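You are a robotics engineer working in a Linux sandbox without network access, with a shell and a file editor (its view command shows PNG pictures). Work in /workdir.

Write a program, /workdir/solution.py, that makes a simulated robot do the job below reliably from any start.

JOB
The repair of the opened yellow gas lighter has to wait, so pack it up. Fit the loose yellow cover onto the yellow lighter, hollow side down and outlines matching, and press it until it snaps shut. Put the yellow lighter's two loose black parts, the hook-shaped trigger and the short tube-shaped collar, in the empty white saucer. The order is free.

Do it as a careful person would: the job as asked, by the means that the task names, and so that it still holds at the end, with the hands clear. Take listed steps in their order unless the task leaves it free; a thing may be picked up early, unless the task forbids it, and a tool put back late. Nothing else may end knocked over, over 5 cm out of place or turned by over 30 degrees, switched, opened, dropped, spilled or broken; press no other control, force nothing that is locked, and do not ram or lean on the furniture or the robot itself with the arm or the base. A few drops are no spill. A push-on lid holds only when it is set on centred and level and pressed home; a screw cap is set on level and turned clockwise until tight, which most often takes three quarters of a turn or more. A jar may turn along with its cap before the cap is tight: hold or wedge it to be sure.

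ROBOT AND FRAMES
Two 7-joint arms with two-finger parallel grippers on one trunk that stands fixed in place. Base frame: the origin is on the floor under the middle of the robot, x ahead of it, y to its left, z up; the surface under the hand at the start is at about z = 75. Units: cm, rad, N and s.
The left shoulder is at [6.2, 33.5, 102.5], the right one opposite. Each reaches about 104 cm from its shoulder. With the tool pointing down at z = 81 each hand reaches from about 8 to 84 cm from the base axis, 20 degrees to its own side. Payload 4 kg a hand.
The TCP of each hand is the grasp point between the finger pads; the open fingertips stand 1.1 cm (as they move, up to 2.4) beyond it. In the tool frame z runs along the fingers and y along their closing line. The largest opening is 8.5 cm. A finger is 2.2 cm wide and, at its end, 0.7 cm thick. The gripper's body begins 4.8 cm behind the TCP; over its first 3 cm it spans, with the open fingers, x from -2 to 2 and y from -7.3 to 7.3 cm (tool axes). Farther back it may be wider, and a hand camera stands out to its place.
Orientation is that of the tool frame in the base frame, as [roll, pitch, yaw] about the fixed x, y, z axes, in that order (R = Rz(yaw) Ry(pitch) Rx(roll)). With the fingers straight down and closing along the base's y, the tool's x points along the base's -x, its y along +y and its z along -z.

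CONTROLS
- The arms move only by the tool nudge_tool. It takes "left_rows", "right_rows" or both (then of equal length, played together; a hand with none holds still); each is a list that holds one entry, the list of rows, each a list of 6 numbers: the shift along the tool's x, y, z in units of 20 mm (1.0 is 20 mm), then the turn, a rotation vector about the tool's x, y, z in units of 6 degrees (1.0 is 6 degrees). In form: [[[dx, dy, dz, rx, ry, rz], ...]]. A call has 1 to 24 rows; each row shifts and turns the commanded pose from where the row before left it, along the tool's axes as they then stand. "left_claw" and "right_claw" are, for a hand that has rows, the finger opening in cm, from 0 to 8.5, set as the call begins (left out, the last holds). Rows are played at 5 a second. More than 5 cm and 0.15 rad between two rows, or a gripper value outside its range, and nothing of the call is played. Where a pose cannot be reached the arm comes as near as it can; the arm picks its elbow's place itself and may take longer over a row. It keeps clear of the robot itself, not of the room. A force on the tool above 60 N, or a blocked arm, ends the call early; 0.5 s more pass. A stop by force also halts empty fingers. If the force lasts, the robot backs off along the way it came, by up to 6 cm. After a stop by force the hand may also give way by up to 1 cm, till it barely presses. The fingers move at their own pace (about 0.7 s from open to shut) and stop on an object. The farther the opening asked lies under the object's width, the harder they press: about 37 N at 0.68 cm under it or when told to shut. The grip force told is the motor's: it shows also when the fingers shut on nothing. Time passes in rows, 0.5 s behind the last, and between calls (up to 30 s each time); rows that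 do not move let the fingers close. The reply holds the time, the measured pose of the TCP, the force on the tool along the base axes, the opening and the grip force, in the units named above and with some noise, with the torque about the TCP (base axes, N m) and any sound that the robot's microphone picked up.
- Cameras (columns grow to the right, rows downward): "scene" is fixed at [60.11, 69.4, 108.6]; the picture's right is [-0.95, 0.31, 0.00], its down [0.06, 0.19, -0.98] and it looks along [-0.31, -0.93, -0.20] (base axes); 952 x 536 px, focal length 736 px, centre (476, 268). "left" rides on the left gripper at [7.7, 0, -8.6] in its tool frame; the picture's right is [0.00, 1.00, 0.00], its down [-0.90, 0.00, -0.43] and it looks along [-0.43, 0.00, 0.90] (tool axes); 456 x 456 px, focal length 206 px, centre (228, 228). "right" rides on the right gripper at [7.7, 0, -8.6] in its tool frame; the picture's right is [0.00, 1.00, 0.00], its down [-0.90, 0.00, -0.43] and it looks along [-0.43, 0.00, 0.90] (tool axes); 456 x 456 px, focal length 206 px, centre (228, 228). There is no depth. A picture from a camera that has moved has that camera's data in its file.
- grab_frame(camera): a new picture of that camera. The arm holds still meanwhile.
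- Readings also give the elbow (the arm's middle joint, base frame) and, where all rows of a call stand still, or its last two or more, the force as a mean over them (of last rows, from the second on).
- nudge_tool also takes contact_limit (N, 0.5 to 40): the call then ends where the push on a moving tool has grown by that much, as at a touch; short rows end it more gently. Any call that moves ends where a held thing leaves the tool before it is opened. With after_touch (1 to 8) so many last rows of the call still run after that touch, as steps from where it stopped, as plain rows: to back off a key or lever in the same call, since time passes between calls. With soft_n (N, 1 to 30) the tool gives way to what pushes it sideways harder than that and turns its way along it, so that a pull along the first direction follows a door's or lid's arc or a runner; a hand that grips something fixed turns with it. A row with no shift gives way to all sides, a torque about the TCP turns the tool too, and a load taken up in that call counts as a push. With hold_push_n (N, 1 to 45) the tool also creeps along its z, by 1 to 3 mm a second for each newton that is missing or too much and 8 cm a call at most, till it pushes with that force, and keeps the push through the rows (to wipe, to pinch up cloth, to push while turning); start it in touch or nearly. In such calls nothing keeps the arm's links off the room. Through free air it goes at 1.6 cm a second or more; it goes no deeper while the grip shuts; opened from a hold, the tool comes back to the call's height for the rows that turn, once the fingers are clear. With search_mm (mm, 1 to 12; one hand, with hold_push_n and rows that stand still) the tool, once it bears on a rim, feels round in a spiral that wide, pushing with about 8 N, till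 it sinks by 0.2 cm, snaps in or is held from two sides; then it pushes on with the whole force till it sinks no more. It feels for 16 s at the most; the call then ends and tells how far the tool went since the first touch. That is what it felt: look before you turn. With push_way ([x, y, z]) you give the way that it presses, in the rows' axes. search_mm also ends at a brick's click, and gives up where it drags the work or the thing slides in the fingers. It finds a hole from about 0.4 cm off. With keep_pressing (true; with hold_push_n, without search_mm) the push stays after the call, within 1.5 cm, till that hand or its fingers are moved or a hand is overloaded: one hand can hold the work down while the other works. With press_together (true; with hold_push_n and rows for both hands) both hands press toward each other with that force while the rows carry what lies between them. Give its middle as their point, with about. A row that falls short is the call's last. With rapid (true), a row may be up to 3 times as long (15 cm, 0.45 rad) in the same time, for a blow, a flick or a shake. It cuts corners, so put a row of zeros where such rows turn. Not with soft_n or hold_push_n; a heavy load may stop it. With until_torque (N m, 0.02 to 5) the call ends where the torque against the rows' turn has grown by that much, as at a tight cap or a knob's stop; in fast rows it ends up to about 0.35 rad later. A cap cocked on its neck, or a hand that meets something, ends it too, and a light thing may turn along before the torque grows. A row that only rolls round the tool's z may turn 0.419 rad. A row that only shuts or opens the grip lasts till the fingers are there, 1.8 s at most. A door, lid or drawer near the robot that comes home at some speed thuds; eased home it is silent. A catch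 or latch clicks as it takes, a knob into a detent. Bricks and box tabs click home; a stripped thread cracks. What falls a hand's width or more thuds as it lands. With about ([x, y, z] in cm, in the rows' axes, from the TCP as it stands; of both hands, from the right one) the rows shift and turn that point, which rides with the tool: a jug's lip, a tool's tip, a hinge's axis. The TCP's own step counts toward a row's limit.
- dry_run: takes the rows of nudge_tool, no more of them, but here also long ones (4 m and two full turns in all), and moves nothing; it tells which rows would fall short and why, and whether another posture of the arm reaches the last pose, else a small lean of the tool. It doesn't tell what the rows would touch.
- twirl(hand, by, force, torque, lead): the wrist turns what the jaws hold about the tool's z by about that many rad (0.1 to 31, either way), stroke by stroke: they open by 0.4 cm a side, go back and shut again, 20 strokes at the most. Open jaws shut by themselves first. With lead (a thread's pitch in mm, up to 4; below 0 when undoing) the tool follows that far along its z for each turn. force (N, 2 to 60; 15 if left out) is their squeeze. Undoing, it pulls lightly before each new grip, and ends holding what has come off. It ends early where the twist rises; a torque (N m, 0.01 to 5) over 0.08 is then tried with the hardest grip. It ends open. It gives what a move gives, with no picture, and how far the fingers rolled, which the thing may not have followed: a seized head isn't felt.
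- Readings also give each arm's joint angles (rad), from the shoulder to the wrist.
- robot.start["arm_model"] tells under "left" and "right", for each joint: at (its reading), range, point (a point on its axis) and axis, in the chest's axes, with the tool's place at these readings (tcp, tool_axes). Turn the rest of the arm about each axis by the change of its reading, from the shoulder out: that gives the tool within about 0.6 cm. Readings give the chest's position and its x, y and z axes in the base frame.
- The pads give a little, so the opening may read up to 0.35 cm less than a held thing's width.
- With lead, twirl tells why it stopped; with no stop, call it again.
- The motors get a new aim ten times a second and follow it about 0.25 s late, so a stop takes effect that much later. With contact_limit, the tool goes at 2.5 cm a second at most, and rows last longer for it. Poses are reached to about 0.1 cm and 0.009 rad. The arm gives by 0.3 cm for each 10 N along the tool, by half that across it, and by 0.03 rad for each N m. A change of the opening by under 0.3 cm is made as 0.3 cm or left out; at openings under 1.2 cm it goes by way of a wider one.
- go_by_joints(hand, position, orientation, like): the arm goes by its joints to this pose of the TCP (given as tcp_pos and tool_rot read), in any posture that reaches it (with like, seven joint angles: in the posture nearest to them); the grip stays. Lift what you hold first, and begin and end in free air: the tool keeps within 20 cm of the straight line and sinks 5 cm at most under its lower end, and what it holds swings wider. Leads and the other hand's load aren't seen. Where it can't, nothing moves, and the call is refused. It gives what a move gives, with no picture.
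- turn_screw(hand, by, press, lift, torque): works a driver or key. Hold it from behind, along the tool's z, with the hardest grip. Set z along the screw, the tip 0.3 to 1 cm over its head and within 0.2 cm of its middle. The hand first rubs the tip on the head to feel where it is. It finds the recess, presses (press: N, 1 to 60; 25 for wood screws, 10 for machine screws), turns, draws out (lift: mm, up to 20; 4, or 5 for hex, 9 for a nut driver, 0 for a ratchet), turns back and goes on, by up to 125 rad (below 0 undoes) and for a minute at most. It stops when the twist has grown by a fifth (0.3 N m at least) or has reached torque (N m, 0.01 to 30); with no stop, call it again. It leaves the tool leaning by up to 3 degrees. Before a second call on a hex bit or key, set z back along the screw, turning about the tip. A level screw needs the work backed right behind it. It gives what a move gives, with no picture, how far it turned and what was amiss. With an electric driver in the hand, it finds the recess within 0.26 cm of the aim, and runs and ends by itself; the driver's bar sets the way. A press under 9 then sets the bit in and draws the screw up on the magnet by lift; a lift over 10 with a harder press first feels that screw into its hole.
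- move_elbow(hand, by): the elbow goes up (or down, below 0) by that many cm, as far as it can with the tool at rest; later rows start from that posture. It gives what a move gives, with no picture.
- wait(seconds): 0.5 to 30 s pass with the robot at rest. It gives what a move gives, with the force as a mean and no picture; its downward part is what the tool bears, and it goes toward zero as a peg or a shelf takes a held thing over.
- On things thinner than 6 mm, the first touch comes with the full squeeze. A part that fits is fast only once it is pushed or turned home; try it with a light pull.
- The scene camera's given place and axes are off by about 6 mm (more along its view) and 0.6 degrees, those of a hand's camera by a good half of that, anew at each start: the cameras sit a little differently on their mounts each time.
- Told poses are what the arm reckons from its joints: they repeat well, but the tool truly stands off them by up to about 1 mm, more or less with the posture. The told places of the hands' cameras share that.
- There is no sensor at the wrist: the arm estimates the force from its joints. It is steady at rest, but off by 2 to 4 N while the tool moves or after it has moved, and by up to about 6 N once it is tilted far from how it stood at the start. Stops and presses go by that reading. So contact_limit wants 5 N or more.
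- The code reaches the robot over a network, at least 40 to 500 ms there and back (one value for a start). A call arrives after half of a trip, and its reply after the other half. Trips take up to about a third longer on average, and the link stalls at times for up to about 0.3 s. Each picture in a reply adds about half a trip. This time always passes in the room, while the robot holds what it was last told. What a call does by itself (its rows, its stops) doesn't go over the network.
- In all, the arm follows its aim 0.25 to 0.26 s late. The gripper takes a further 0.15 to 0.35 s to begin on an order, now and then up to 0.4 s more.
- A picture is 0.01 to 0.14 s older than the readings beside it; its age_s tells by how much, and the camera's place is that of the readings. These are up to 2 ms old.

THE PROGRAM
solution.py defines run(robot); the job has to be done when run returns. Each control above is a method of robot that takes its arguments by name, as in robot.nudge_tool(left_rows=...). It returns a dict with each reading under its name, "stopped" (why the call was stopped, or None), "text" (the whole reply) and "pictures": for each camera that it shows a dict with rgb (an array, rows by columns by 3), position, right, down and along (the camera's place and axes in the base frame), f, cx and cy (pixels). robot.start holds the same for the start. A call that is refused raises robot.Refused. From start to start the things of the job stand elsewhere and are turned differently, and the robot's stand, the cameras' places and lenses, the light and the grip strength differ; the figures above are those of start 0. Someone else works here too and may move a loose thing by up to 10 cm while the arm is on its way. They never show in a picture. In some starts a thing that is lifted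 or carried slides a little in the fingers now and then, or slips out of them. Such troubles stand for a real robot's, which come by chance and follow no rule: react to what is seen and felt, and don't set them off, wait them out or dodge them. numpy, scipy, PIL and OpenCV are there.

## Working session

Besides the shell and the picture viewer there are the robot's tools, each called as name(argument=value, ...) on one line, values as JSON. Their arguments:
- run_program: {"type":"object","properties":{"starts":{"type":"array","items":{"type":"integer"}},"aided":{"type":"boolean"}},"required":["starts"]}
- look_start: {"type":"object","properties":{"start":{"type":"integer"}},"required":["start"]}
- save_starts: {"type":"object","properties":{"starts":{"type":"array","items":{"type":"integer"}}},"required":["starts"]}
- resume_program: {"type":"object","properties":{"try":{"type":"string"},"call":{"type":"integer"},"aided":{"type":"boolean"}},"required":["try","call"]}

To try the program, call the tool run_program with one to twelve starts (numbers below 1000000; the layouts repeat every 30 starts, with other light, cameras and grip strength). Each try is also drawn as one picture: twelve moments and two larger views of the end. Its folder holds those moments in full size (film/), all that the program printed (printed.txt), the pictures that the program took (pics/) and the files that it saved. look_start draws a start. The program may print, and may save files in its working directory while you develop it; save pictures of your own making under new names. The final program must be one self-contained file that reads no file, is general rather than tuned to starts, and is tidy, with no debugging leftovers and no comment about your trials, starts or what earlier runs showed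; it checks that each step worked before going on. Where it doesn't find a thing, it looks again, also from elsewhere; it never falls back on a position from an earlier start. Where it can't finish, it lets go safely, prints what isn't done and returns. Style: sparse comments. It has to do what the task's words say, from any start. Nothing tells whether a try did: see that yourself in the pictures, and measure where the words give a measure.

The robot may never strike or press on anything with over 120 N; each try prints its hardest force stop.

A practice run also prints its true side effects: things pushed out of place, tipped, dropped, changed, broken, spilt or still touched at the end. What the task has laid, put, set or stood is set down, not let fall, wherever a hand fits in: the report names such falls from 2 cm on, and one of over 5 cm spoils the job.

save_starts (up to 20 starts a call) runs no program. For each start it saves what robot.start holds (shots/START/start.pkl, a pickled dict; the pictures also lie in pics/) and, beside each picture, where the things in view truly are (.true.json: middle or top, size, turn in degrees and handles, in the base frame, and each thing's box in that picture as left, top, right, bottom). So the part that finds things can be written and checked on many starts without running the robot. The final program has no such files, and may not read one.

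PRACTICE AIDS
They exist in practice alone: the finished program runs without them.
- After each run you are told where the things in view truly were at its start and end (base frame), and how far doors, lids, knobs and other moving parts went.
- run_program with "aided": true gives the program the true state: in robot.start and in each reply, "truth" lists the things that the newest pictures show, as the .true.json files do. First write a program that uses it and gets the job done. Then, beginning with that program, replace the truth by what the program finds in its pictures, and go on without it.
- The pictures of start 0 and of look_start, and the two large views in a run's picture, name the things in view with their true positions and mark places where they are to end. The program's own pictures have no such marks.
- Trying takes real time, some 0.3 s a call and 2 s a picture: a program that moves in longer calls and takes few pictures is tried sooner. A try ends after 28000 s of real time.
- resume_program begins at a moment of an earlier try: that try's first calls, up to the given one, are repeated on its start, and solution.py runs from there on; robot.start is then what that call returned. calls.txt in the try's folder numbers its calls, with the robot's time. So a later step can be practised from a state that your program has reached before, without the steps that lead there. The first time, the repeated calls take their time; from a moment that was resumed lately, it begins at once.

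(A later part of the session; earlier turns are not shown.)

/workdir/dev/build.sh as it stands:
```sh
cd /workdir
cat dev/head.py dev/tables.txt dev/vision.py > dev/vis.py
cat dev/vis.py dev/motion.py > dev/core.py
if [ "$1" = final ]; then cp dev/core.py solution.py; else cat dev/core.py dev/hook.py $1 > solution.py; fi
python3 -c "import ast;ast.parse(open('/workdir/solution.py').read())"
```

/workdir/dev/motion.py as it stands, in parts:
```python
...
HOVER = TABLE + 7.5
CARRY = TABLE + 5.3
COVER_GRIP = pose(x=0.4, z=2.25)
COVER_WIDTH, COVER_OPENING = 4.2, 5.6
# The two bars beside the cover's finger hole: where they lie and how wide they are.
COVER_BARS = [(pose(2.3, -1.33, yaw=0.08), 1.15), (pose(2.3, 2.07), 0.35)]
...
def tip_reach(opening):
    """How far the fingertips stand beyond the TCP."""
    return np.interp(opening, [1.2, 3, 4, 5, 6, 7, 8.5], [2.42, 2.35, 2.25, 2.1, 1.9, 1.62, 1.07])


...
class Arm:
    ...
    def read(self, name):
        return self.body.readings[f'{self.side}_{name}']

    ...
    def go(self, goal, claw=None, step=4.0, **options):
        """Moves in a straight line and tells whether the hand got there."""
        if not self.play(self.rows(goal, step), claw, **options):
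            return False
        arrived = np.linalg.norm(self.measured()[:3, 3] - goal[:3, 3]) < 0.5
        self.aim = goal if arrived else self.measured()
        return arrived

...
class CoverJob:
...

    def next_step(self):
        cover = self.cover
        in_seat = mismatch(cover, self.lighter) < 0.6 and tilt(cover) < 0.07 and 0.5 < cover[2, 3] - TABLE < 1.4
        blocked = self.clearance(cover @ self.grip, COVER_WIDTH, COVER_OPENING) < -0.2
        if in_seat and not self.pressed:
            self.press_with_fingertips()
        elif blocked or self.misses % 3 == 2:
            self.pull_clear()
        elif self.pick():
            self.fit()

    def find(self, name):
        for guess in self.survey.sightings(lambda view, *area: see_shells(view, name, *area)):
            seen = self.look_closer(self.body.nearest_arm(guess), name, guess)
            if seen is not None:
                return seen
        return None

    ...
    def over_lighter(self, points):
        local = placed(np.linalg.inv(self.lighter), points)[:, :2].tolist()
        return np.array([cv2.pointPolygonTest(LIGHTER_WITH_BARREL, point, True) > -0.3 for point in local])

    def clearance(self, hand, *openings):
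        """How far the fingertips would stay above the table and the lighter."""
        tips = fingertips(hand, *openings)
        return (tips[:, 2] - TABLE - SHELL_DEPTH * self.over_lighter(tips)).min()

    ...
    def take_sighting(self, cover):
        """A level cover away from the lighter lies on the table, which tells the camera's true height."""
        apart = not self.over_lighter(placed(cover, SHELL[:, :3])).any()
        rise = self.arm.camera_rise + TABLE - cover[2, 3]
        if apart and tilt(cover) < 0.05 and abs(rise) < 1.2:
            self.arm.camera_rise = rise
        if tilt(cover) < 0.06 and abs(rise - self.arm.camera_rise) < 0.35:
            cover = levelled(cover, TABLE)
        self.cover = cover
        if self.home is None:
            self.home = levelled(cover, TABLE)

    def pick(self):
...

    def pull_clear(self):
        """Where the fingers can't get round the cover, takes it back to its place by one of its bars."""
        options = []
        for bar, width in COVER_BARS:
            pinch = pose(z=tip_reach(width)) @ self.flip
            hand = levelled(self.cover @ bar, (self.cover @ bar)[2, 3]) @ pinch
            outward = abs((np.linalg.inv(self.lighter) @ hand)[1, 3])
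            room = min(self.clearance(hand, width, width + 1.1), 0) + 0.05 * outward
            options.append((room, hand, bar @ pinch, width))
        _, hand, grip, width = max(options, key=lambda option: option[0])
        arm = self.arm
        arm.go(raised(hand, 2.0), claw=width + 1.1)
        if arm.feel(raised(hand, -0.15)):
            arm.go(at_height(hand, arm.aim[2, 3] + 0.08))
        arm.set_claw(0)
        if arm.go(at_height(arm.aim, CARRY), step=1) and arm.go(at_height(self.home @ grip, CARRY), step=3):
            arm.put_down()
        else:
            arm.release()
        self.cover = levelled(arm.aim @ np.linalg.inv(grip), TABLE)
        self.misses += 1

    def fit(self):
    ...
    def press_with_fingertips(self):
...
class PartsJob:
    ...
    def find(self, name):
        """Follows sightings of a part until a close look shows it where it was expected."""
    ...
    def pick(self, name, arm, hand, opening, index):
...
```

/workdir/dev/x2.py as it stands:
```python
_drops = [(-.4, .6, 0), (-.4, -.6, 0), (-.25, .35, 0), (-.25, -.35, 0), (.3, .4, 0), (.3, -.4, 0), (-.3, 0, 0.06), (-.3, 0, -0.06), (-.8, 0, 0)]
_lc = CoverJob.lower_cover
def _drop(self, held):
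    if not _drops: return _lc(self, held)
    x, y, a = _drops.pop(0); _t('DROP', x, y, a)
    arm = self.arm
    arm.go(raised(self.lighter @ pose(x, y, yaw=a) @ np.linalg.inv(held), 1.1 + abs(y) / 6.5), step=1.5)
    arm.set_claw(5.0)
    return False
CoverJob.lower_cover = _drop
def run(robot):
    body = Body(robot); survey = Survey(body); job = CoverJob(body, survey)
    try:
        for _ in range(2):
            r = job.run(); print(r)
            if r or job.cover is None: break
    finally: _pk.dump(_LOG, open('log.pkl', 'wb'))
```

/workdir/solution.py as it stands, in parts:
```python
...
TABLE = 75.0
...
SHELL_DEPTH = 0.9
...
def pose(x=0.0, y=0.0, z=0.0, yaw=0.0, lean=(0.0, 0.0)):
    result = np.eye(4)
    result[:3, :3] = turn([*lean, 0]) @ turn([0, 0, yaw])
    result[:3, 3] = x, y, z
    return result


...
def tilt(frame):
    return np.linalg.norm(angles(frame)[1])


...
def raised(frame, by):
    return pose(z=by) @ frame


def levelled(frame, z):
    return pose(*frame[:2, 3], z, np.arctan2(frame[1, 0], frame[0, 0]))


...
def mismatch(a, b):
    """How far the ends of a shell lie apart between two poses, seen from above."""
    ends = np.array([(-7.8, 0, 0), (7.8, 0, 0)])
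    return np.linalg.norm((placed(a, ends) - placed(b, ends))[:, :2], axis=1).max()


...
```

```bash
cd /workdir; python3 dev/sum.py 016;  awk '/DROP/{c++} c>=1' runs/016_start1/trace.txt | grep -vE "^look|^see_shells \(#[0-9]+ (cover|lighter) \[[^]]*\] 32" | cut -c1-220 | head -120
```

```text
1 CL 
   DROP -0.4 0.6 0 !SLIP PULL CL 
   DROP -0.4 -0.6 0 PULL CL 
   DROP -0.25 0.35 0 CL 
   DROP -0.25 -0.35 0 p30 p40 TIPS CL 
   DROP 0.3 0.4 0 p30 p40 TIPS PULL CL !nosight pics 63
3 CL 
   DROP -0.4 0.6 0 PULL CL 
   DROP -0.4 -0.6 0 PULL CL 
   DROP -0.25 0.35 0 CL 
   DROP -0.25 -0.35 0 p30 SNAP TIPS pics 20
11 CL 
   DROP -0.4 0.6 0 CL 
   DROP -0.4 -0.6 0 PULL CL 
   DROP -0.25 0.35 0 p30 SNAP TIPS pics 17
DROP -0.4 0.6 0
go (left <36.68 1.19 79.52 y3.7 l-0.1,0.0>) {'step': '1.50'} -> True t68 z79.51 o4.08 g31 F[-0.8, 1.5, -1.9]   lig[43.1, 0.5, 75.7]/0.0/0 cov[37.1, 1.2, 77.5]/0.0/0
set_claw (left 5.00)  -> None t70 z79.53 o5.04 g0 F[-1.3, 1.2, -1.7]   lig[43.1, 0.5, 75.7]/0.0/0 cov[37.1, 1.8, 76.2]/3.0/21
go (left <36.68 1.19 80.30 y3.7 l-0.1,0.0>) {'step': '1'} -> True t70 z80.38 o5.04 g0 F[-1.5, 1.6, -1.5]   
set_claw (left 6.24)  -> None t72 z80.38 o6.24 g0 F[-1.3, 1.4, -1.5]   
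go (left <36.68 1.19 82.50 y3.7 l-0.1,0.0>)  -> True t74 z82.57 o6.24 g0 F[-1.5, 0.8, -1.2]   
go (left <36.68 1.18 82.50 y3.7 l0.0,0.0> 8.50 4.00)  -> True t75 z82.55 o8.53 g0 F[-1.5, 1.0, -1.2]   
see_shells (#10 cover [36.28  1.16] 12) {'spread': '(0.80 0.10 0.10)'} -> ((1.29 <36.90 1.82 75.78 y2.7 l-21.8,-1.0>)) 
see_cover (#10 [36.28  1.16] <37.26 0.66 75.91 y-0.1 l0.0,0.3>)  -> <36.91 1.82 75.85 y2.7 l-22.5,-1.5> 
take_sighting ( <36.91 1.82 75.85 y2.7 l-22.5,-1.5>)  -> None | left  rise0.29
clearance ( <37.25 2.70 77.93 y2.7 l-22.5,-1.5> 4.20 5.60)  -> -0.25 | left  rise0.29
clearance ( <39.26 0.70 78.80 y6.9 l0.0,0.0> 1.15 2.25)  -> 0.48 | left  rise0.29
clearance ( <39.13 3.84 77.50 y2.7 l0.0,0.0> 0.35 1.45)  -> -0.82 | left  rise0.29
go (left <39.26 0.70 80.80 y6.9 l0.0,0.0>) {'claw': '2.25'} -> True t78 z80.71 o2.20 g0 F[-0.5, 1.0, -1.1]   
go (left <39.26 0.70 78.65 y6.9 l0.0,0.0>) {'step': '0.12', 'contact_limit': '5.00'} -> True t82 z78.62 o2.20 g0 F[-1.3, 0.6, -0.9]   lig[43.1, 0.5, 75.7]/0.0/0 cov[37.1, 1.8, 76.2]/3.0/21
set_claw (left 0)  -> None t84 z78.63 o1.40 g35 F[-1.4, 0.7, -0.6]   lig[43.1, 0.5, 75.7]/0.0/0 cov[37.1, 1.8, 76.2]/3.0/21
go (left <39.26 0.70 80.30 y6.9 l0.0,0.0>) {'step': '1'} -> True t85 z80.24 o1.40 g35 F[-1.5, 0.7, -1.1]   
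go (left <41.39 11.77 80.30 y-85.6 l0.0,0.0>) {'step': '3'} -> False t88 z80.29 o0.00 g27 F[-1.7, 1.2, -1.7] the held thing left the tool; th  
set_claw (left 1.20)  -> None t90 z80.29 o1.20 g0 F[-1.7, 1.2, -1.7]   
go (left <41.41 11.66 82.50 y-85.8 l0.0,-0.3>)  -> True t91 z82.54 o1.20 g0 F[-0.8, 0.0, -1.4]   
pull_clear ()  -> None | left  rise0.29
go (left <42.76 13.55 82.50 y-90.4 l0.0,0.0> 8.50 4.00)  -> True t92 z82.43 o8.48 g0 F[-0.2, 0.6, -1.1]   
see_shells (#11 cover [42.77 13.95] 12) {'spread': '(0.80 0.10 0.10)'} -> ((1.92 <42.20 12.74 74.99 y-75.5 l0.5,0.1>) (0.93 <42.67 11.27 75.37 y-74.7 l3.5,14.1>)) 
see_cover (#11 [42.77 13.95] <37.26 0.66 75.91 y-0.1 l0.0,0.3>)  -> <42.20 12.74 74.99 y-75.5 l0.5,0.1> 
go (left <42.31 12.34 82.50 y-75.5 l0.0,0.0> 8.50 4.00)  -> True t94 z82.53 o8.48 g0 F[-0.8, 0.7, -1.6]   
see_shells (#12 cover [42.2  12.74] 12) {'spread': '(0.80 0.10 0.10)'} -> ((1.91 <42.15 12.75 75.04 y-75.5 l0.8,-1.0>) (0.95 <41.62 14.30 74.29 y-75.9 l-7.0,-2.2>)) 
see_cover (#12 [42.2  12.74] <37.26 0.66 75.91 y-0.1 l0.0,0.3>)  -> <42.15 12.75 75.04 y-75.5 l0.8,-1.0> 
take_sighting ( <42.15 12.75 75.04 y-75.5 l0.8,-1.0>)  -> None | left  rise0.25
clearance ( <42.25 12.36 77.25 y-75.5 l0.0,0.0> 4.20 5.60)  -> 0.03 | left  rise0.25
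go (left <42.25 12.36 78.85 y-75.5 l0.0,0.0>) {'claw': '5.60'} -> True t96 z78.86 o5.60 g0 F[-1.9, 1.0, -0.8]   lig[43.1, 0.5, 75.7]/0.0/0 cov[42.0, 12.4, 75.5]/-75.0/0
go (left <42.25 12.36 76.05 y-75.5 l0.0,0.0>) {'step': '0.12', 'contact_limit': '5.00'} -> False t101 z77.01 o5.60 g0 F[-2.4, 1.1, -0.1] the force on the tool changed by  lig[43.1, 0.5, 75.7]/0.0/0 cov[42.0, 12.4, 75.5]/
go (left <42.25 12.36 77.25 y-75.5 l0.0,0.0>)  -> True t102 z77.20 o5.60 g0 F[-1.5, 0.9, -1.5]   lig[43.1, 0.5, 75.7]/0.0/0 cov[42.0, 12.4, 75.5]/-75.0/0
set_claw (left 3.30)  -> None t104 z77.25 o4.16 g34 F[-1.5, 0.3, -0.1]   lig[43.1, 0.5, 75.7]/0.0/0 cov[42.1, 12.4, 75.5]/-76.0/0
pick ()  -> True | left  rise0.25
go (left <42.25 12.36 80.30 y-75.5 l0.0,0.0>) {'step': '1'} -> True t105 z80.28 o4.16 g35 F[-0.5, 0.4, -2.4]   
go (left <33.68 7.16 80.30 y-0.1 l0.0,0.0>) {'step': '3'} -> True t108 z80.31 o4.16 g34 F[-0.8, 0.8, -1.0]   
see_shells (#13 cover [33.22  7.32] 2 78.10)  -> ((1.31 <33.36 7.33 78.10 y-0.4 l0.1,0.1>)) 
held_cover ( #13)  -> <-0.26 0.01 -2.26 y-0.4 l0.2,0.4> | left  rise0.25
see_shells (#13 lighter [37.26  0.66] 12) {'spread': '(0.07 0.01 0.01)'} -> ((1.52 <37.24 0.66 75.87 y-0.0 l0.0,0.2>)) 
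sight_both ()  -> <-0.26 0.01 -2.26 y-0.4 l0.2,0.4> | left  rise0.25
DROP -0.4 -0.6 0
go (left <37.09 0.06 79.32 y0.4 l-0.1,-0.2>) {'step': '1.50'} -> True t111 z79.20 o4.16 g35 F[-1.5, 0.8, -0.6]   lig[43.1, 0.5, 75.7]/0.0/0 cov[37.1, -0.2, 77.4]/0.0/0
set_claw (left 5.00)  -> None t113 z79.22 o5.04 g0 F[-1.5, 0.7, -0.6]   lig[43.1, 0.5, 75.7]/0.0/0 cov[37.2, -0.8, 76.4]/-2.0/28
go (left <37.09 0.06 80.30 y0.4 l-0.1,-0.2>) {'step': '1'} -> True t113 z80.18 o5.04 g0 F[-1.3, 1.3, -1.3]   
set_claw (left 6.24)  -> None t116 z80.18 o6.24 g0 F[-1.0, 1.3, -1.4]   
go (left <37.09 0.06 82.50 y0.4 l-0.1,-0.2>)  -> True t116 z82.37 o6.24 g0 F[-0.7, 0.5, -1.1]   
go (left <37.10 0.05 82.50 y0.4 l0.0,0.0> 8.50 4.00)  -> True t118 z82.34 o8.53 g0 F[-1.1, 0.4, -1.7]   
see_shells (#14 cover [36.7   0.05] 12) {'spread': '(0.80 0.10 0.10)'} -> ((1.20 <36.71 -0.44 75.26 y-2.5 l20.5,2.7>)) 
see_cover (#14 [36.7   0.05] <37.24 0.66 75.87 y-0.0 l0.0,0.2>)  -> <36.94 -0.43 75.91 y-1.8 l27.3,0.3> 
take_sighting ( <36.94 -0.43 75.91 y-1.8 l27.3,0.3>)  -> None | left  rise0.25
clearance ( <37.35 -1.48 77.90 y-1.8 l27.3,0.3> 4.20 5.60)  -> -0.49 | left  rise0.25
clearance ( <39.18 -1.69 77.67 y2.3 l0.0,0.0> 1.15 2.25)  -> -0.65 | left  rise0.25
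clearance ( <39.31 1.33 79.22 y-1.8 l0.0,0.0> 0.35 1.45)  -> 0.90 | left  rise0.25
go (left <39.31 1.33 81.22 y-1.8 l0.0,0.0>) {'claw': '1.45'} -> True t120 z81.17 o1.48 g0 F[-0.2, -0.5, -1.2]   
go (left <39.31 1.33 79.07 y-1.8 l0.0,0.0>) {'step': '0.12', 'contact_limit': '5.00'} -> True t124 z79.02 o1.48 g0 F[-0.7, -0.4, -0.9]   lig[43.1, 0.5, 75.7]/0.0/0 cov[37.2, -0.8, 76.4]/-2.0/28
set_claw (left 0)  -> None t126 z79.02 o0.36 g30 F[-0.8, -0.2, -1.0]   lig[43.1, 0.5, 75.7]/0.0/0 cov[37.2, -0.7, 77.5]/-2.0/10
go (left <39.31 1.33 80.30 y-1.8 l0.0,0.0>) {'step': '1'} -> True t128 z80.27 o0.36 g31 F[-1.2, 0.8, -1.5]   
go (left <44.79 11.76 80.30 y-90.2 l0.0,0.0>) {'step': '3'} -> True t131 z80.30 o0.36 g30 F[-1.0, 0.1, -1.7]   
go (left <44.79 11.76 76.00 y-90.2 l0.0,0.0>) {'step': '0.20', 'contact_limit': '5.00'} -> False t135 z77.41 o0.36 g30 F[-1.2, 2.3, 0.1] the force on the tool changed by  lig[43.1, 0.5, 75.7]/0.0/0 cov[42.8, 13.7, 75.9]/
set_claw (left 1.56)  -> None t137 z77.42 o1.59 g0 F[-0.6, 1.7, -0.3]   lig[43.1, 0.5, 75.7]/0.0/0 cov[42.7, 13.6, 75.5]/-90.0/0
go (left <44.83 11.60 82.50 y-89.8 l0.3,0.1>)  -> True t138 z82.58 o1.59 g0 F[-1.5, 0.8, -1.1]   
pull_clear ()  -> None | left  rise0.25
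go (left <42.75 13.50 82.50 y-89.8 l0.0,0.0> 8.50 4.00)  -> True t139 z82.50 o8.53 g0 F[-0.1, -0.2, -1.6]   
see_shells (#15 cover [42.75 13.9 ] 12) {'spread': '(0.80 0.10 0.10)'} -> ((1.94 <42.89 14.01 74.94 y-90.0 l0.5,-0.4>) (0.96 <42.84 14.80 74.50 y-90.3 l-3.1,1.4>) (0.89 <42.99 12.54 75.15 y-89.7 l7.7,10.2>)) 
see_cover (#15 [42.75 13.9 ] <37.24 0.66 75.87 y-0.0 l0.0,0.2>)  -> <42.89 14.01 74.94 y-90.0 l0.5,-0.4> 
take_sighting ( <42.89 14.01 74.94 y-90.0 l0.5,-0.4>)  -> None | left  rise0.32
clearance ( <42.89 13.61 77.25 y-90.0 l0.0,0.0> 4.20 5.60)  -> 0.03 | left  rise0.32
go (left <42.89 13.61 78.85 y-90.0 l0.0,0.0>) {'claw': '5.60'} -> True t141 z78.82 o5.60 g0 F[-0.6, 1.0, 0.0]   lig[43.1, 0.5, 75.7]/0.0/0 cov[42.7, 13.6, 75.5]/-90.0/0
go (left <42.89 13.61 76.05 y-90.0 l0.0,0.0>) {'step': '0.12', 'contact_limit': '5.00'} -> False t146 z76.97 o5.60 g0 F[-0.6, 0.1, 0.1] the force on the tool changed by  lig[43.1, 0.5, 75.7]/0.0/0 cov[42.7, 13.6, 75.5]/-
go (left <42.89 13.61 77.21 y-90.0 l0.0,0.0>)  -> True t147 z77.21 o5.60 g0 F[-1.1, -0.8, -1.8]   lig[43.1, 0.5, 75.7]/0.0/0 cov[42.7, 13.6, 75.5]/-90.0/0
set_claw (left 3.30)  -> None t149 z77.24 o4.16 g34 F[-0.8, -0.4, -2.1]   lig[43.1, 0.5, 75.7]/0.0/0 cov[42.7, 13.6, 75.5]/-90.0/0
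pick ()  -> True | left  rise0.32
go (left <42.89 13.61 80.30 y-90.0 l0.0,0.0>) {'step': '1'} -> True t150 z80.27 o4.16 g34 F[-1.3, 1.4, -1.9]   
go (left <33.65 7.16 80.30 y-0.0 l0.0,0.0>) {'step': '3'} -> True t154 z80.27 o4.16 g34 F[-0.9, 1.2, -1.1]   
see_shells (#16 cover [33.15  7.3 ] 2 78.06)  -> ((1.32 <33.32 7.31 78.13 y-0.6 l0.1,0.4>)) 
held_cover ( #16)  -> <-0.23 0.01 -2.19 y-0.5 l0.1,0.6> | left  rise0.32
see_shells (#16 lighter [37.24  0.66] 12) {'spread': '(0.07 0.01 0.01)'} -> ((1.54 <37.25 0.67 75.92 y-0.1 l0.0,0.3>)) 
sight_both ()  -> <-0.23 0.01 -2.19 y-0.5 l0.1,0.6> | left  rise0.32
DROP -0.25 0.35 0
go (left <37.22 1.01 79.27 y0.3 l-0.1,-0.3>) {'step': '1.50'} -> True t156 z79.20 o4.16 g34 F[-1.4, 1.0, -1.4]   lig[43.1, 0.5, 75.7]/0.0/0 cov[37.2, 0.8, 77.4]/0.0/0
set_claw (left 5.00)  -> None t158 z79.25 o5.04 g0 F[-1.6, 0.9, -0.8]   lig[43.1, 0.5, 75.7]/0.0/0 cov[37.3, 0.8, 76.6]/-1.0/9
go (left <37.22 1.01 80.30 y0.3 l-0.1,-0.3>) {'step': '1'} -> True t159 z80.22 o5.04 g0 F[0.3, 1.3, -1.3]   
set_claw (left 6.24)  -> None t161 z80.22 o6.24 g0 F[0.4, 1.1, -1.4]   
go (left <37.22 1.01 82.50 y0.3 l-0.1,-0.3>)  -> True t162 z82.49 o6.24 g0 F[-0.4, 0.0, -1.9]   
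go (left <37.23 1.01 82.50 y0.3 l0.0,0.0> 8.50 4.00)  -> True t164 z82.47 o8.53 g0 F[-0.8, 0.9, -2.2]   
see_shells (#17 cover [36.83  1.01] 12) {'spread': '(0.80 0.10 0.10)'} -> ((1.58 <37.08 0.84 76.02 y-1.3 l-7.3,1.0>)) 
see_cover (#17 [36.83  1.01] <37.25 0.67 75.92 y-0.1 l0.0,0.3>)  -> <37.14 0.85 76.23 y-1.4 l-10.2,-0.0> 
take_sighting ( <37.14 0.85 76.23 y-1.4 l-10.2,-0.0>)  -> None | left  rise0.32
clearance ( <37.54 1.24 78.45 y-1.4 l-10.2,-0.0> 4.20 5.60)  -> -0.02 | left  rise0.32
go (left <37.54 1.24 80.05 y-1.4 l-10.2,-0.0>) {'claw': '5.60'} -> True t166 z80.05 o5.64 g0 F[-1.7, -0.2, -0.1]   
go (left <37.54 1.24 78.35 y-1.4 l-10.2,-0.0>) {'step': '0.12', 'contact_limit': '5.00'} -> True t170 z78.30 o5.64 g0 F[-0.4, 0.6, -1.2]   lig[43.1, 0.5, 75.7]/0.0/0 cov[37.3, 0.8, 76.6]/-1.0/9
set_claw (left 3.30)  -> None t172 z78.40 o4.20 g34 F[-0.6, 0.9, 1.9]   lig[42.9, 0.3, 75.9]/-3.0/7 cov[37.3, 0.7, 76.7]/-2.0/7
pick ()  -> True | left  rise0.32
go (left <37.54 1.24 80.30 y-1.4 l-10.2,-0.0>) {'step': '1'} -> True t173 z80.31 o4.20 g34 F[-0.8, 0.3, -1.6]   
go (left <33.67 7.17 80.30 y-0.1 l0.0,0.0>) {'step': '3'} -> True t175 z80.21 o4.20 g34 F[-0.6, 0.4, -0.7]   
see_shells (#18 cover [33.31  7.16] 2 77.98)  -> ((1.24 <33.19 7.19 78.08 y-1.0 l0.1,0.5>)) 
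held_cover ( #18)  -> <-0.53 0.02 -2.21 y-1.1 l0.2,1.0> | left  rise0.32
see_shells (#18 lighter [37.25  0.67] 12) {'spread': '(0.07 0.01 0.01)'} -> ((1.41 <37.02 0.74 75.91 y-3.3 l0.0,0.2>)) 
sight_both ()  -> <-0.53 0.02 -2.21 y-1.1 l0.2,1.0> | left  rise0.32
DROP -0.25 -0.35 0
go (left <37.25 0.38 79.28 y-2.1 l-0.2,-0.8>) {'step': '1.50'} -> True t179 z79.34 o4.20 g34 F[-2.0, 1.1, -1.4]   lig[42.9, 0.2, 75.7]/-3.0/0 cov[36.9, 0.2, 77.6]/-3.0/3
set_claw (left 5.00)  -> None t181 z79.34 o5.08 g0 F[-1.9, 1.1, -1.2]   lig[42.9, 0.2, 75.7]/-3.0/0 cov[36.9, 0.4, 76.4]/-3.0/5
go (left <37.25 0.38 80.30 y-2.1 l-0.2,-0.8>) {'step': '1'} -> True t182 z80.37 o5.08 g0 F[-1.3, 0.7, -1.1]   
set_claw (left 6.28)  -> None t184 z80.35 o6.28 g0 F[-1.2, 0.7, -1.0]   
go (left <37.25 0.38 82.50 y-2.1 l-0.2,-0.8>)  -> True t185 z82.61 o6.28 g0 F[-1.6, 0.8, -1.0]   
go (left <37.28 0.37 82.50 y-2.1 l0.0,0.0> 8.50 4.00)  -> True t186 z82.57 o8.53 g0 F[-1.3, 0.9, -0.9]   
see_shells (#19 cover [36.88  0.38] 12) {'spread': '(0.80 0.10 0.10)'} -> ((1.66 <36.61 0.62 75.97 y-2.9 l2.5,-1.4>) (1.02 <33.82 0.56 75.15 y-3.8 l3.3,-14.8>) (0.91 <38.59 0.68 75.96 y-2.5 l-5.7,8.0>)) 
see_cover (#19 [36.88  0.38] <37.02 0.74 75.91 y-3.3 l0.0,0.2>)  -> <36.62 0.62 75.97 y-2.9 l2.7,-1.4> 
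take_sighting ( <36.62 0.62 75.97 y-2.9 l2.7,-1.4>)  -> None | left  rise0.32
clearance ( <36.96 0.50 78.23 y-2.9 l2.7,-1.4> 4.20 5.60)  -> -0.01 | left  rise0.32
go (left <35.80 0.26 82.50 y-2.9 l0.0,0.0>) {'claw': '0'} -> True t189 z82.51 o0.00 g26 F[-1.4, 0.6, -0.7]   
go (left <35.80 0.26 80.20 y-2.9 l0.0,0.0>)  -> True t190 z80.14 o0.00 g28 F[-1.0, 1.5, -0.7]   
go (left <35.80 0.26 77.00 y-2.9 l0.0,0.0>) {'step': '0.15', 'contact_limit': '30'} -> False t194 z79.18 o0.00 g25 F[-1.7, 1.7, 1.7] the force on the tool changed by  lig[42.9, 0.1, 75.7]/-4.0/0 cov[36.9, 0.4, 76.4]/-3.0
go (left <35.80 0.26 77.00 y-2.9 l0.0,0.0>) {'step': '0.15', 'contact_limit': '40'} -> False t198 z79.18 o0.00 g25 F[-1.8, 1.2, 2.6] the force on the tool changed by  lig[42.9, 0.0, 75.7]/-4.0/0 cov[36.9, 0.3, 76.4]/-3.0
go (left <35.80 0.26 82.50 y-2.9 l0.0,0.0>)  -> True t199 z82.49 o0.00 g28 F[-0.9, 0.7, -1.6]   
press_with_fingertips ()  -> None | left  rise0.32
go (left <36.96 0.50 82.50 y-2.9 l0.0,0.0> 8.50 4.00)  -> True t200 z82.49 o8.53 g0 F[-0.6, 1.3, -0.8]   
see_shells (#20 cover [36.62  0.62] 12) {'spread': '(0.80 0.10 0.10)'} -> ((1.69 <36.69 0.57 75.94 y-3.1 l0.6,-0.1>) (1.00 <33.79 0.47 75.09 y-4.0 l0.4,-14.7>)) 
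see_cover (#20 [36.62  0.62] <37.02 0.74 75.91 y-3.3 l0.0,0.2>)  -> <36.69 0.57 75.94 y-3.1 l0.6,-0.2> 
take_sighting ( <36.69 0.57 75.94 y-3.1 l0.6,-0.2>)  -> None | left  rise0.32
```

```bash
cd /workdir; awk '/see_cover \(#20/{c++} c>=1' runs/016_start1/trace.txt | grep -vE "^look|^see_shells \(#[0-9]+ (cover|lighter) \[[^]]*\] 32" | cut -c1-220 | head -75
```

```text
see_cover (#20 [36.62  0.62] <37.02 0.74 75.91 y-3.3 l0.0,0.2>)  -> <36.69 0.57 75.94 y-3.1 l0.6,-0.2> 
take_sighting ( <36.69 0.57 75.94 y-3.1 l0.6,-0.2>)  -> None | left  rise0.32
clearance ( <37.08 0.52 78.19 y-3.1 l0.6,-0.2> 4.20 5.60)  -> 0.05 | left  rise0.32
go (left <37.08 0.52 79.79 y-3.1 l0.6,-0.2>) {'claw': '5.60'} -> True t203 z79.73 o5.64 g0 F[-1.3, 0.9, -0.7]   lig[42.9, 0.0, 75.7]/-4.0/0 cov[36.9, 0.3, 76.4]/-3.0/1
go (left <37.08 0.52 78.09 y-3.1 l0.6,-0.2>) {'step': '0.12', 'contact_limit': '5.00'} -> True t207 z78.09 o5.64 g0 F[-0.5, 1.8, -1.1]   lig[42.9, 0.0, 75.7]/-4.0/0 cov[36.9, 0.3, 76.4]/-3.0/1
set_claw (left 3.30)  -> None t209 z78.13 o4.20 g34 F[-0.6, 1.6, 0.0]   lig[42.9, 0.0, 75.7]/-4.0/0 cov[36.9, 0.4, 76.4]/-4.0/1
pick ()  -> True | left  rise0.32
go (left <37.08 0.52 80.30 y-3.1 l0.6,-0.2>) {'step': '1'} -> True t210 z80.36 o4.20 g34 F[-1.2, 1.4, -1.8]   
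go (left <33.07 -5.54 80.30 y-3.3 l0.0,0.0>) {'step': '3'} -> True t211 z80.30 o4.20 g34 F[-1.0, 0.7, -1.7]   
see_shells (#21 cover [32.58 -5.54] 2 78.05)  -> ((1.27 <32.62 -5.53 78.18 y-3.8 l0.1,0.1>)) 
held_cover ( #21)  -> <-0.36 0.01 -2.13 y-0.4 l0.1,0.2> | left  rise0.32
see_shells (#21 lighter [37.02  0.74] 12) {'spread': '(0.07 0.01 0.01)'} -> ((1.46 <37.06 0.63 75.87 y-4.6 l-0.1,0.2>) (0.83 <36.13 0.61 75.87 y-3.7 l-0.0,-0.0>)) 
sight_both ()  -> <-0.36 0.01 -2.13 y-0.4 l0.1,0.2> | left  rise0.32
DROP 0.3 0.4 0
go (left <37.74 0.98 79.15 y-4.2 l-0.2,-0.0>) {'step': '1.50'} -> True t214 z79.18 o4.20 g34 F[-1.3, 0.8, -0.8]   lig[42.9, 0.0, 75.7]/-4.0/0 cov[37.6, 0.8, 77.5]/-5.0/0
set_claw (left 5.00)  -> None t216 z79.09 o5.04 g0 F[-1.5, 1.0, -0.5]   lig[42.9, 0.0, 75.7]/-4.0/0 cov[37.7, 0.6, 76.6]/-5.0/4
go (left <37.74 0.98 80.30 y-4.2 l-0.2,-0.0>) {'step': '1'} -> True t218 z80.27 o5.04 g0 F[-1.6, 2.1, -2.1]   
set_claw (left 6.24)  -> None t220 z80.27 o6.24 g0 F[-1.4, 1.2, -2.0]   
go (left <37.74 0.98 82.50 y-4.2 l-0.2,-0.0>)  -> True t220 z82.53 o6.24 g0 F[-1.2, -0.1, -0.7]   
go (left <37.74 0.97 82.50 y-4.2 l0.0,0.0> 8.50 4.00)  -> True t222 z82.49 o8.53 g0 F[-0.8, 0.7, -0.3]   
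see_shells (#22 cover [37.35  1.  ] 12) {'spread': '(0.80 0.10 0.10)'} -> ((1.68 <37.38 0.78 75.93 y-5.2 l2.9,3.6>) (1.08 <36.12 0.82 75.69 y-5.6 l-3.7,-4.0>)) 
see_cover (#22 [37.35  1.  ] <37.06 0.63 75.87 y-4.6 l-0.1,0.2>)  -> <37.41 0.78 76.07 y-5.2 l0.5,3.0> 
take_sighting ( <37.41 0.78 76.07 y-5.2 l0.5,3.0>)  -> None | left  rise0.32
clearance ( <37.93 0.72 78.29 y-5.2 l0.5,3.0> 4.20 5.60)  -> 0.11 | left  rise0.32
go (left <36.58 0.45 82.50 y-5.2 l0.0,0.0>) {'claw': '0'} -> True t224 z82.45 o0.00 g27 F[0.1, 0.3, -0.6]   
go (left <36.58 0.45 80.20 y-5.2 l0.0,0.0>)  -> True t225 z80.16 o0.00 g27 F[-1.8, 1.4, -1.1]   
go (left <36.58 0.45 77.00 y-5.2 l0.0,0.0>) {'step': '0.15', 'contact_limit': '30'} -> False t229 z79.51 o0.00 g27 F[-1.7, 2.6, 1.8] the force on the tool changed by  lig[42.9, 0.0, 75.7]/-4.0/0 cov[37.7, 0.6, 76.6]/-5.0
go (left <36.58 0.45 77.00 y-5.2 l0.0,0.0>) {'step': '0.15', 'contact_limit': '40'} -> False t233 z79.52 o0.00 g27 F[-1.0, 1.0, 2.7] the force on the tool changed by  lig[42.9, 0.0, 75.7]/-4.0/0 cov[37.7, 0.6, 76.6]/-5.0
go (left <36.58 0.45 82.50 y-5.2 l0.0,0.0>)  -> True t234 z82.40 o0.00 g27 F[-1.9, 0.4, -1.9]   
press_with_fingertips ()  -> None | left  rise0.32
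go (left <37.93 0.72 82.50 y-5.2 l0.0,0.0> 8.50 4.00)  -> True t235 z82.48 o8.53 g0 F[-1.1, 1.3, -0.3]   
see_shells (#23 cover [37.41  0.78] 12) {'spread': '(0.80 0.10 0.10)'} -> ((1.67 <37.35 0.78 75.78 y-5.2 l4.5,4.2>) (1.07 <36.25 0.82 75.70 y-5.8 l-1.9,-3.4>)) 
see_cover (#23 [37.41  0.78] <37.06 0.63 75.87 y-4.6 l-0.1,0.2>)  -> <37.35 0.79 75.79 y-5.1 l5.6,4.1> 
take_sighting ( <37.35 0.79 75.79 y-5.1 l5.6,4.1>)  -> None | left  rise0.32
clearance ( <37.91 0.53 78.00 y-5.1 l5.6,4.1> 4.20 5.60)  -> -0.39 | left  rise0.32
clearance ( <39.50 -0.74 77.91 y-0.6 l0.0,0.0> 1.15 2.25)  -> -0.41 | left  rise0.32
clearance ( <39.83 2.63 78.22 y-5.1 l0.0,0.0> 0.35 1.45)  -> -0.10 | left  rise0.32
go (left <39.83 2.63 80.22 y-5.1 l0.0,0.0>) {'claw': '1.45'} -> True t238 z80.18 o1.44 g0 F[-0.6, 0.7, -1.0]   
go (left <39.83 2.63 78.07 y-5.1 l0.0,0.0>) {'step': '0.12', 'contact_limit': '5.00'} -> True t242 z77.94 o1.44 g0 F[-1.5, 0.0, -0.6]   lig[42.9, 0.0, 75.7]/-4.0/0 cov[37.7, 0.6, 76.6]/-5.0/4
set_claw (left 0)  -> None t244 z77.96 o0.36 g30 F[-1.5, 0.0, -0.1]   lig[42.9, 0.1, 75.7]/-6.0/0 cov[37.7, 0.7, 76.8]/-6.0/11
go (left <39.83 2.63 80.30 y-5.1 l0.0,0.0>) {'step': '1'} -> True t245 z80.22 o0.36 g30 F[-1.3, 1.8, -1.9]   
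go (left <44.79 11.76 80.30 y-90.2 l0.0,0.0>) {'step': '3'} -> True t248 z80.22 o0.36 g30 F[-1.7, 1.5, -0.5]   
go (left <44.79 11.76 76.00 y-90.2 l0.0,0.0>) {'step': '0.20', 'contact_limit': '5.00'} -> False t252 z77.95 o0.36 g30 F[-2.2, 0.9, 0.1] the force on the tool changed by  lig[42.7, 8.3, 75.8]/-90.0/1 cov[42.9, 13.5, 76.7
set_claw (left 1.56)  -> None t254 z77.95 o1.59 g0 F[-1.9, 0.9, -0.1]   lig[42.7, 8.3, 75.7]/-91.0/0 cov[42.8, 13.6, 76.4]/-91.0/2
go (left <44.86 11.58 82.50 y-90.3 l-0.2,-0.1>)  -> True t255 z82.50 o1.59 g0 F[-1.7, 1.2, -2.1]   
pull_clear ()  -> None | left  rise0.32
go (left <42.81 13.48 82.50 y-90.3 l0.0,0.0> 8.50 4.00)  -> True t256 z82.47 o8.48 g0 F[-0.4, 0.3, -0.6]   
see_shells (#24 cover [42.81 13.88] 12) {'spread': '(0.80 0.10 0.10)'} -> ((1.79 <43.00 14.06 75.82 y-91.2 l2.3,0.3>) (0.93 <43.08 12.53 75.72 y-90.9 l11.2,6.6>)) 
see_cover (#24 [42.81 13.88] <37.06 0.63 75.87 y-4.6 l-0.1,0.2>)  -> <43.00 14.06 75.82 y-91.2 l2.3,0.3> 
take_sighting ( <43.00 14.06 75.82 y-91.2 l2.3,0.3>)  -> None | left  rise-0.50
clearance ( <42.99 13.66 77.25 y-91.2 l0.0,0.0> 4.20 5.60)  -> 0.03 | left  rise-0.50
go (left <42.99 13.66 78.85 y-91.2 l0.0,0.0>) {'claw': '5.60'} -> True t258 z78.84 o5.60 g0 F[-0.5, 0.5, -1.8]   lig[42.7, 8.3, 75.7]/-91.0/0 cov[42.8, 13.6, 76.4]/-91.0/2
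go (left <42.99 13.66 76.05 y-91.2 l0.0,0.0>) {'step': '0.12', 'contact_limit': '5.00'} -> False t263 z76.99 o5.60 g0 F[-1.8, 0.5, -0.4] the force on the tool changed by  lig[42.7, 8.3, 75.7]/-91.0/0 cov[42.8, 13.6, 76.4
go (left <42.99 13.66 77.23 y-91.2 l0.0,0.0>)  -> True t264 z77.22 o5.60 g0 F[-1.3, 0.6, -1.0]   lig[42.7, 8.3, 75.7]/-91.0/0 cov[42.8, 13.6, 76.4]/-91.0/2
set_claw (left 3.30)  -> None t266 z77.26 o4.20 g34 F[-1.9, 1.1, -0.1]   lig[42.7, 8.3, 75.8]/-91.0/0 cov[42.9, 13.6, 76.4]/-91.0/1
pick ()  -> True | left  rise-0.50
go (left <42.99 13.66 80.30 y-91.2 l0.0,0.0>) {'step': '1'} -> True t267 z80.35 o4.20 g34 F[-0.7, 0.7, -0.7]   
go (left <33.99 7.41 80.30 y-4.6 l0.0,0.0>) {'step': '3'} -> True t270 z80.28 o4.20 g34 F[-1.3, 0.8, -1.5]   
see_shells (#25 cover [33.59  7.57] 2 78.06)  -> ((1.11 <33.79 7.56 78.29 y-5.3 l0.0,0.6>)) 
held_cover ( #25)  -> <-0.20 0.01 -2.06 y-0.7 l-0.0,1.1> | left  rise-0.50
see_shells (#25 lighter [37.06  0.63] 12) {'spread': '(0.07 0.01 0.01)'} -> () 
go (left <32.96 -5.55 80.30 y-4.6 l0.0,0.0>) {'step': '3'} -> True t273 z80.26 o4.20 g33 F[-0.8, -0.2, -1.4]   
see_shells (#26 cover [32.48 -5.56] 2 78.07)  -> ((1.09 <32.68 -5.55 78.27 y-5.6 l0.0,0.4>)) 
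held_cover ( #26)  -> <-0.21 0.02 -2.08 y-0.7 l-0.1,1.1> | left  rise-0.50
see_shells (#26 lighter [37.06  0.63] 12) {'spread': '(0.07 0.01 0.01)'} -> () 
sight_both ()  -> None | left  rise-0.50
go (left <32.88 -5.59 80.30 y-4.7 l-0.1,0.0>) {'step': '1'} -> True t275 z80.30 o4.20 g34 F[-1.4, -0.1, -1.2]   
go (left <42.72 13.67 80.30 y-90.2 l0.0,0.0>) {'step': '3'} -> True t278 z80.29 o4.20 g33 F[-2.1, 0.5, -1.7]   
go (left <42.72 13.67 76.00 y-90.2 l0.0,0.0>) {'step': '0.20', 'contact_limit': '5.00'} -> False t282 z77.23 o4.20 g33 F[-1.3, 2.0, -0.4] the force on the tool changed by  lig[42.6, 8.2, 75.8]/-90.0/0 cov[42.6, 13.5, 76.
set_claw (left 5.40)  -> None t284 z77.23 o5.45 g0 F[-1.4, 1.4, -1.0]   lig[42.5, 8.2, 75.7]/-91.0/0 cov[42.6, 13.5, 76.4]/-91.0/2
go (left <42.73 13.57 82.50 y-89.7 l-0.0,0.0>)  -> True t286 z82.52 o5.45 g0 F[-0.7, 1.3, -0.8]   
go (left <35.00 23.00 105.00 y34.4 l0.0,0.0> 8.50 4.00)  -> True t290 z104.95 o8.53 g0 F[-0.8, 0.5, -1.2]   
go (left <35.00 31.00 105.00 y34.4 l0.0,0.0> 8.50 4.00)  -> True t292 z104.90 o8.53 g0 F[-0.9, 0.3, -1.7]   
go (left <35.09 30.87 104.92 y34.1 l0.1,-0.2>)  -> True t293 z104.92 o8.53 g0 F[-1.1, 0.2, -2.0]   
go (left <32.00 48.00 103.00 y0.0 l0.0,0.0>)  -> True t295 z103.13 o8.53 g0 F[-1.1, -0.5, -0.5]   
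```

```bash
cd /workdir; python3 - <<'E'
m=open('dev/motion.py').read()
a=m.index('    def next_step(self):'); b=m.index('    def find(self, name):\n        for guess')
m=m[:a]+'''    def next_step(self):
        blocked = self.clearance(self.cover @ self.grip, COVER_WIDTH, COVER_OPENING) < -0.3
        pinch = self.free_pinch() if blocked or self.misses % 3 == 2 else None
        if self.cover[2, 3] == ON_LIGHTER and mismatch(self.cover, self.lighter) < 0.6 and not self.pressed:
            self.press_with_fingertips()
        elif pinch is not None:
            self.pull_clear(*pinch)
        elif self.pick():
            self.fit()

'''+m[b:]
m=m.replace('''        return (tips[:, 2] - TABLE - SHELL_DEPTH * self.over_lighter(tips)).min()''','''        return (tips[:, 2] - np.where(self.over_lighter(tips), ON_LIGHTER, TABLE)).min()''')
m=m.replace('''CARRY = TABLE + 5.3
''','''CARRY = TABLE + 5.3
ON_LIGHTER = TABLE + SHELL_DEPTH + 0.15
''')
m=m.replace('''            cover = levelled(cover, TABLE)
        self.cover = cover
''','''            cover = levelled(cover, TABLE)
        elif tilt(cover) < 0.14 and mismatch(cover, self.lighter) < 0.8:
            cover = levelled(cover, ON_LIGHTER)
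        self.cover = cover
''')
a=m.index('    def pull_clear(self):'); b=m.index("        arm = self.arm\n        arm.go(raised(hand, 2.0), claw=width + 1.1)")
m=m[:a]+'''    def free_pinch(self):
        """Hand pose, grip and width for a bar of the cover that can be taken without the lighter."""
        options = []
        for bar, width in COVER_BARS:
            pinch = pose(z=tip_reach(width)) @ self.flip
            hand = levelled(self.cover @ bar, (self.cover @ bar)[2, 3]) @ pinch
            if self.clearance(hand, width, width + 1.1) > (-0.01 if self.cover[2, 3] == TABLE else 0.1):
                options.append((hand, bar @ pinch, width))
        return max(options, key=lambda option: abs((np.linalg.inv(self.lighter) @ option[0])[1, 3]), default=None)

    def pull_clear(self, hand, grip, width):
        """Where the fingers can't get round the cover, takes it back to its place by one of its bars."""
'''+m[b:]
open('dev/motion.py','w').write(m)
E
sed -i '1s/.*/_drops = [(.3, .4, 0), (-.4, .6, 0), (.3, -.4, 0), (-.3, 0, 0.06), (.5, .1, -0.06), (-.8, 0, 0), (-2, 3.5, .1), (-2, -4.5, 0), (-.25, .35, 0), (-.25, -.35, 0)]/' dev/x2.py; sh dev/build.sh dev/x2.py; grep -n "def free_pinch" -A28 solution.py
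```

```text
693:    def free_pinch(self):
694-        """Hand pose, grip and width for a bar of the cover that can be taken without the lighter."""
695-        options = []
696-        for bar, width in COVER_BARS:
697-            pinch = pose(z=tip_reach(width)) @ self.flip
698-            hand = levelled(self.cover @ bar, (self.cover @ bar)[2, 3]) @ pinch
699-            if self.clearance(hand, width, width + 1.1) > (-0.01 if self.cover[2, 3] == TABLE else 0.1):
700-                options.append((hand, bar @ pinch, width))
701-        return max(options, key=lambda option: abs((np.linalg.inv(self.lighter) @ option[0])[1, 3]), default=None)
702-
703-    def pull_clear(self, hand, grip, width):
704-        """Where the fingers can't get round the cover, takes it back to its place by one of its bars."""
705-        arm = self.arm
706-        arm.go(raised(hand, 2.0), claw=width + 1.1)
707-        if arm.feel(raised(hand, -0.15)):
708-            arm.go(at_height(hand, arm.aim[2, 3] + 0.08))
709-        arm.set_claw(0)
710-        if arm.go(at_height(arm.aim, CARRY), step=1) and arm.go(at_height(self.home @ grip, CARRY), step=3):
711-            arm.put_down()
712-        else:
713-            arm.release()
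714-        self.cover = levelled(arm.aim @ np.linalg.inv(grip), TABLE)
715-        self.misses += 1
716-
717-    def fit(self):
718-        arm = self.arm
719-        for _ in range(4):
720-            arm.go(at_height(arm.aim, CARRY), step=1)
721-            held = self.sight_both() if arm.holds() else None
```

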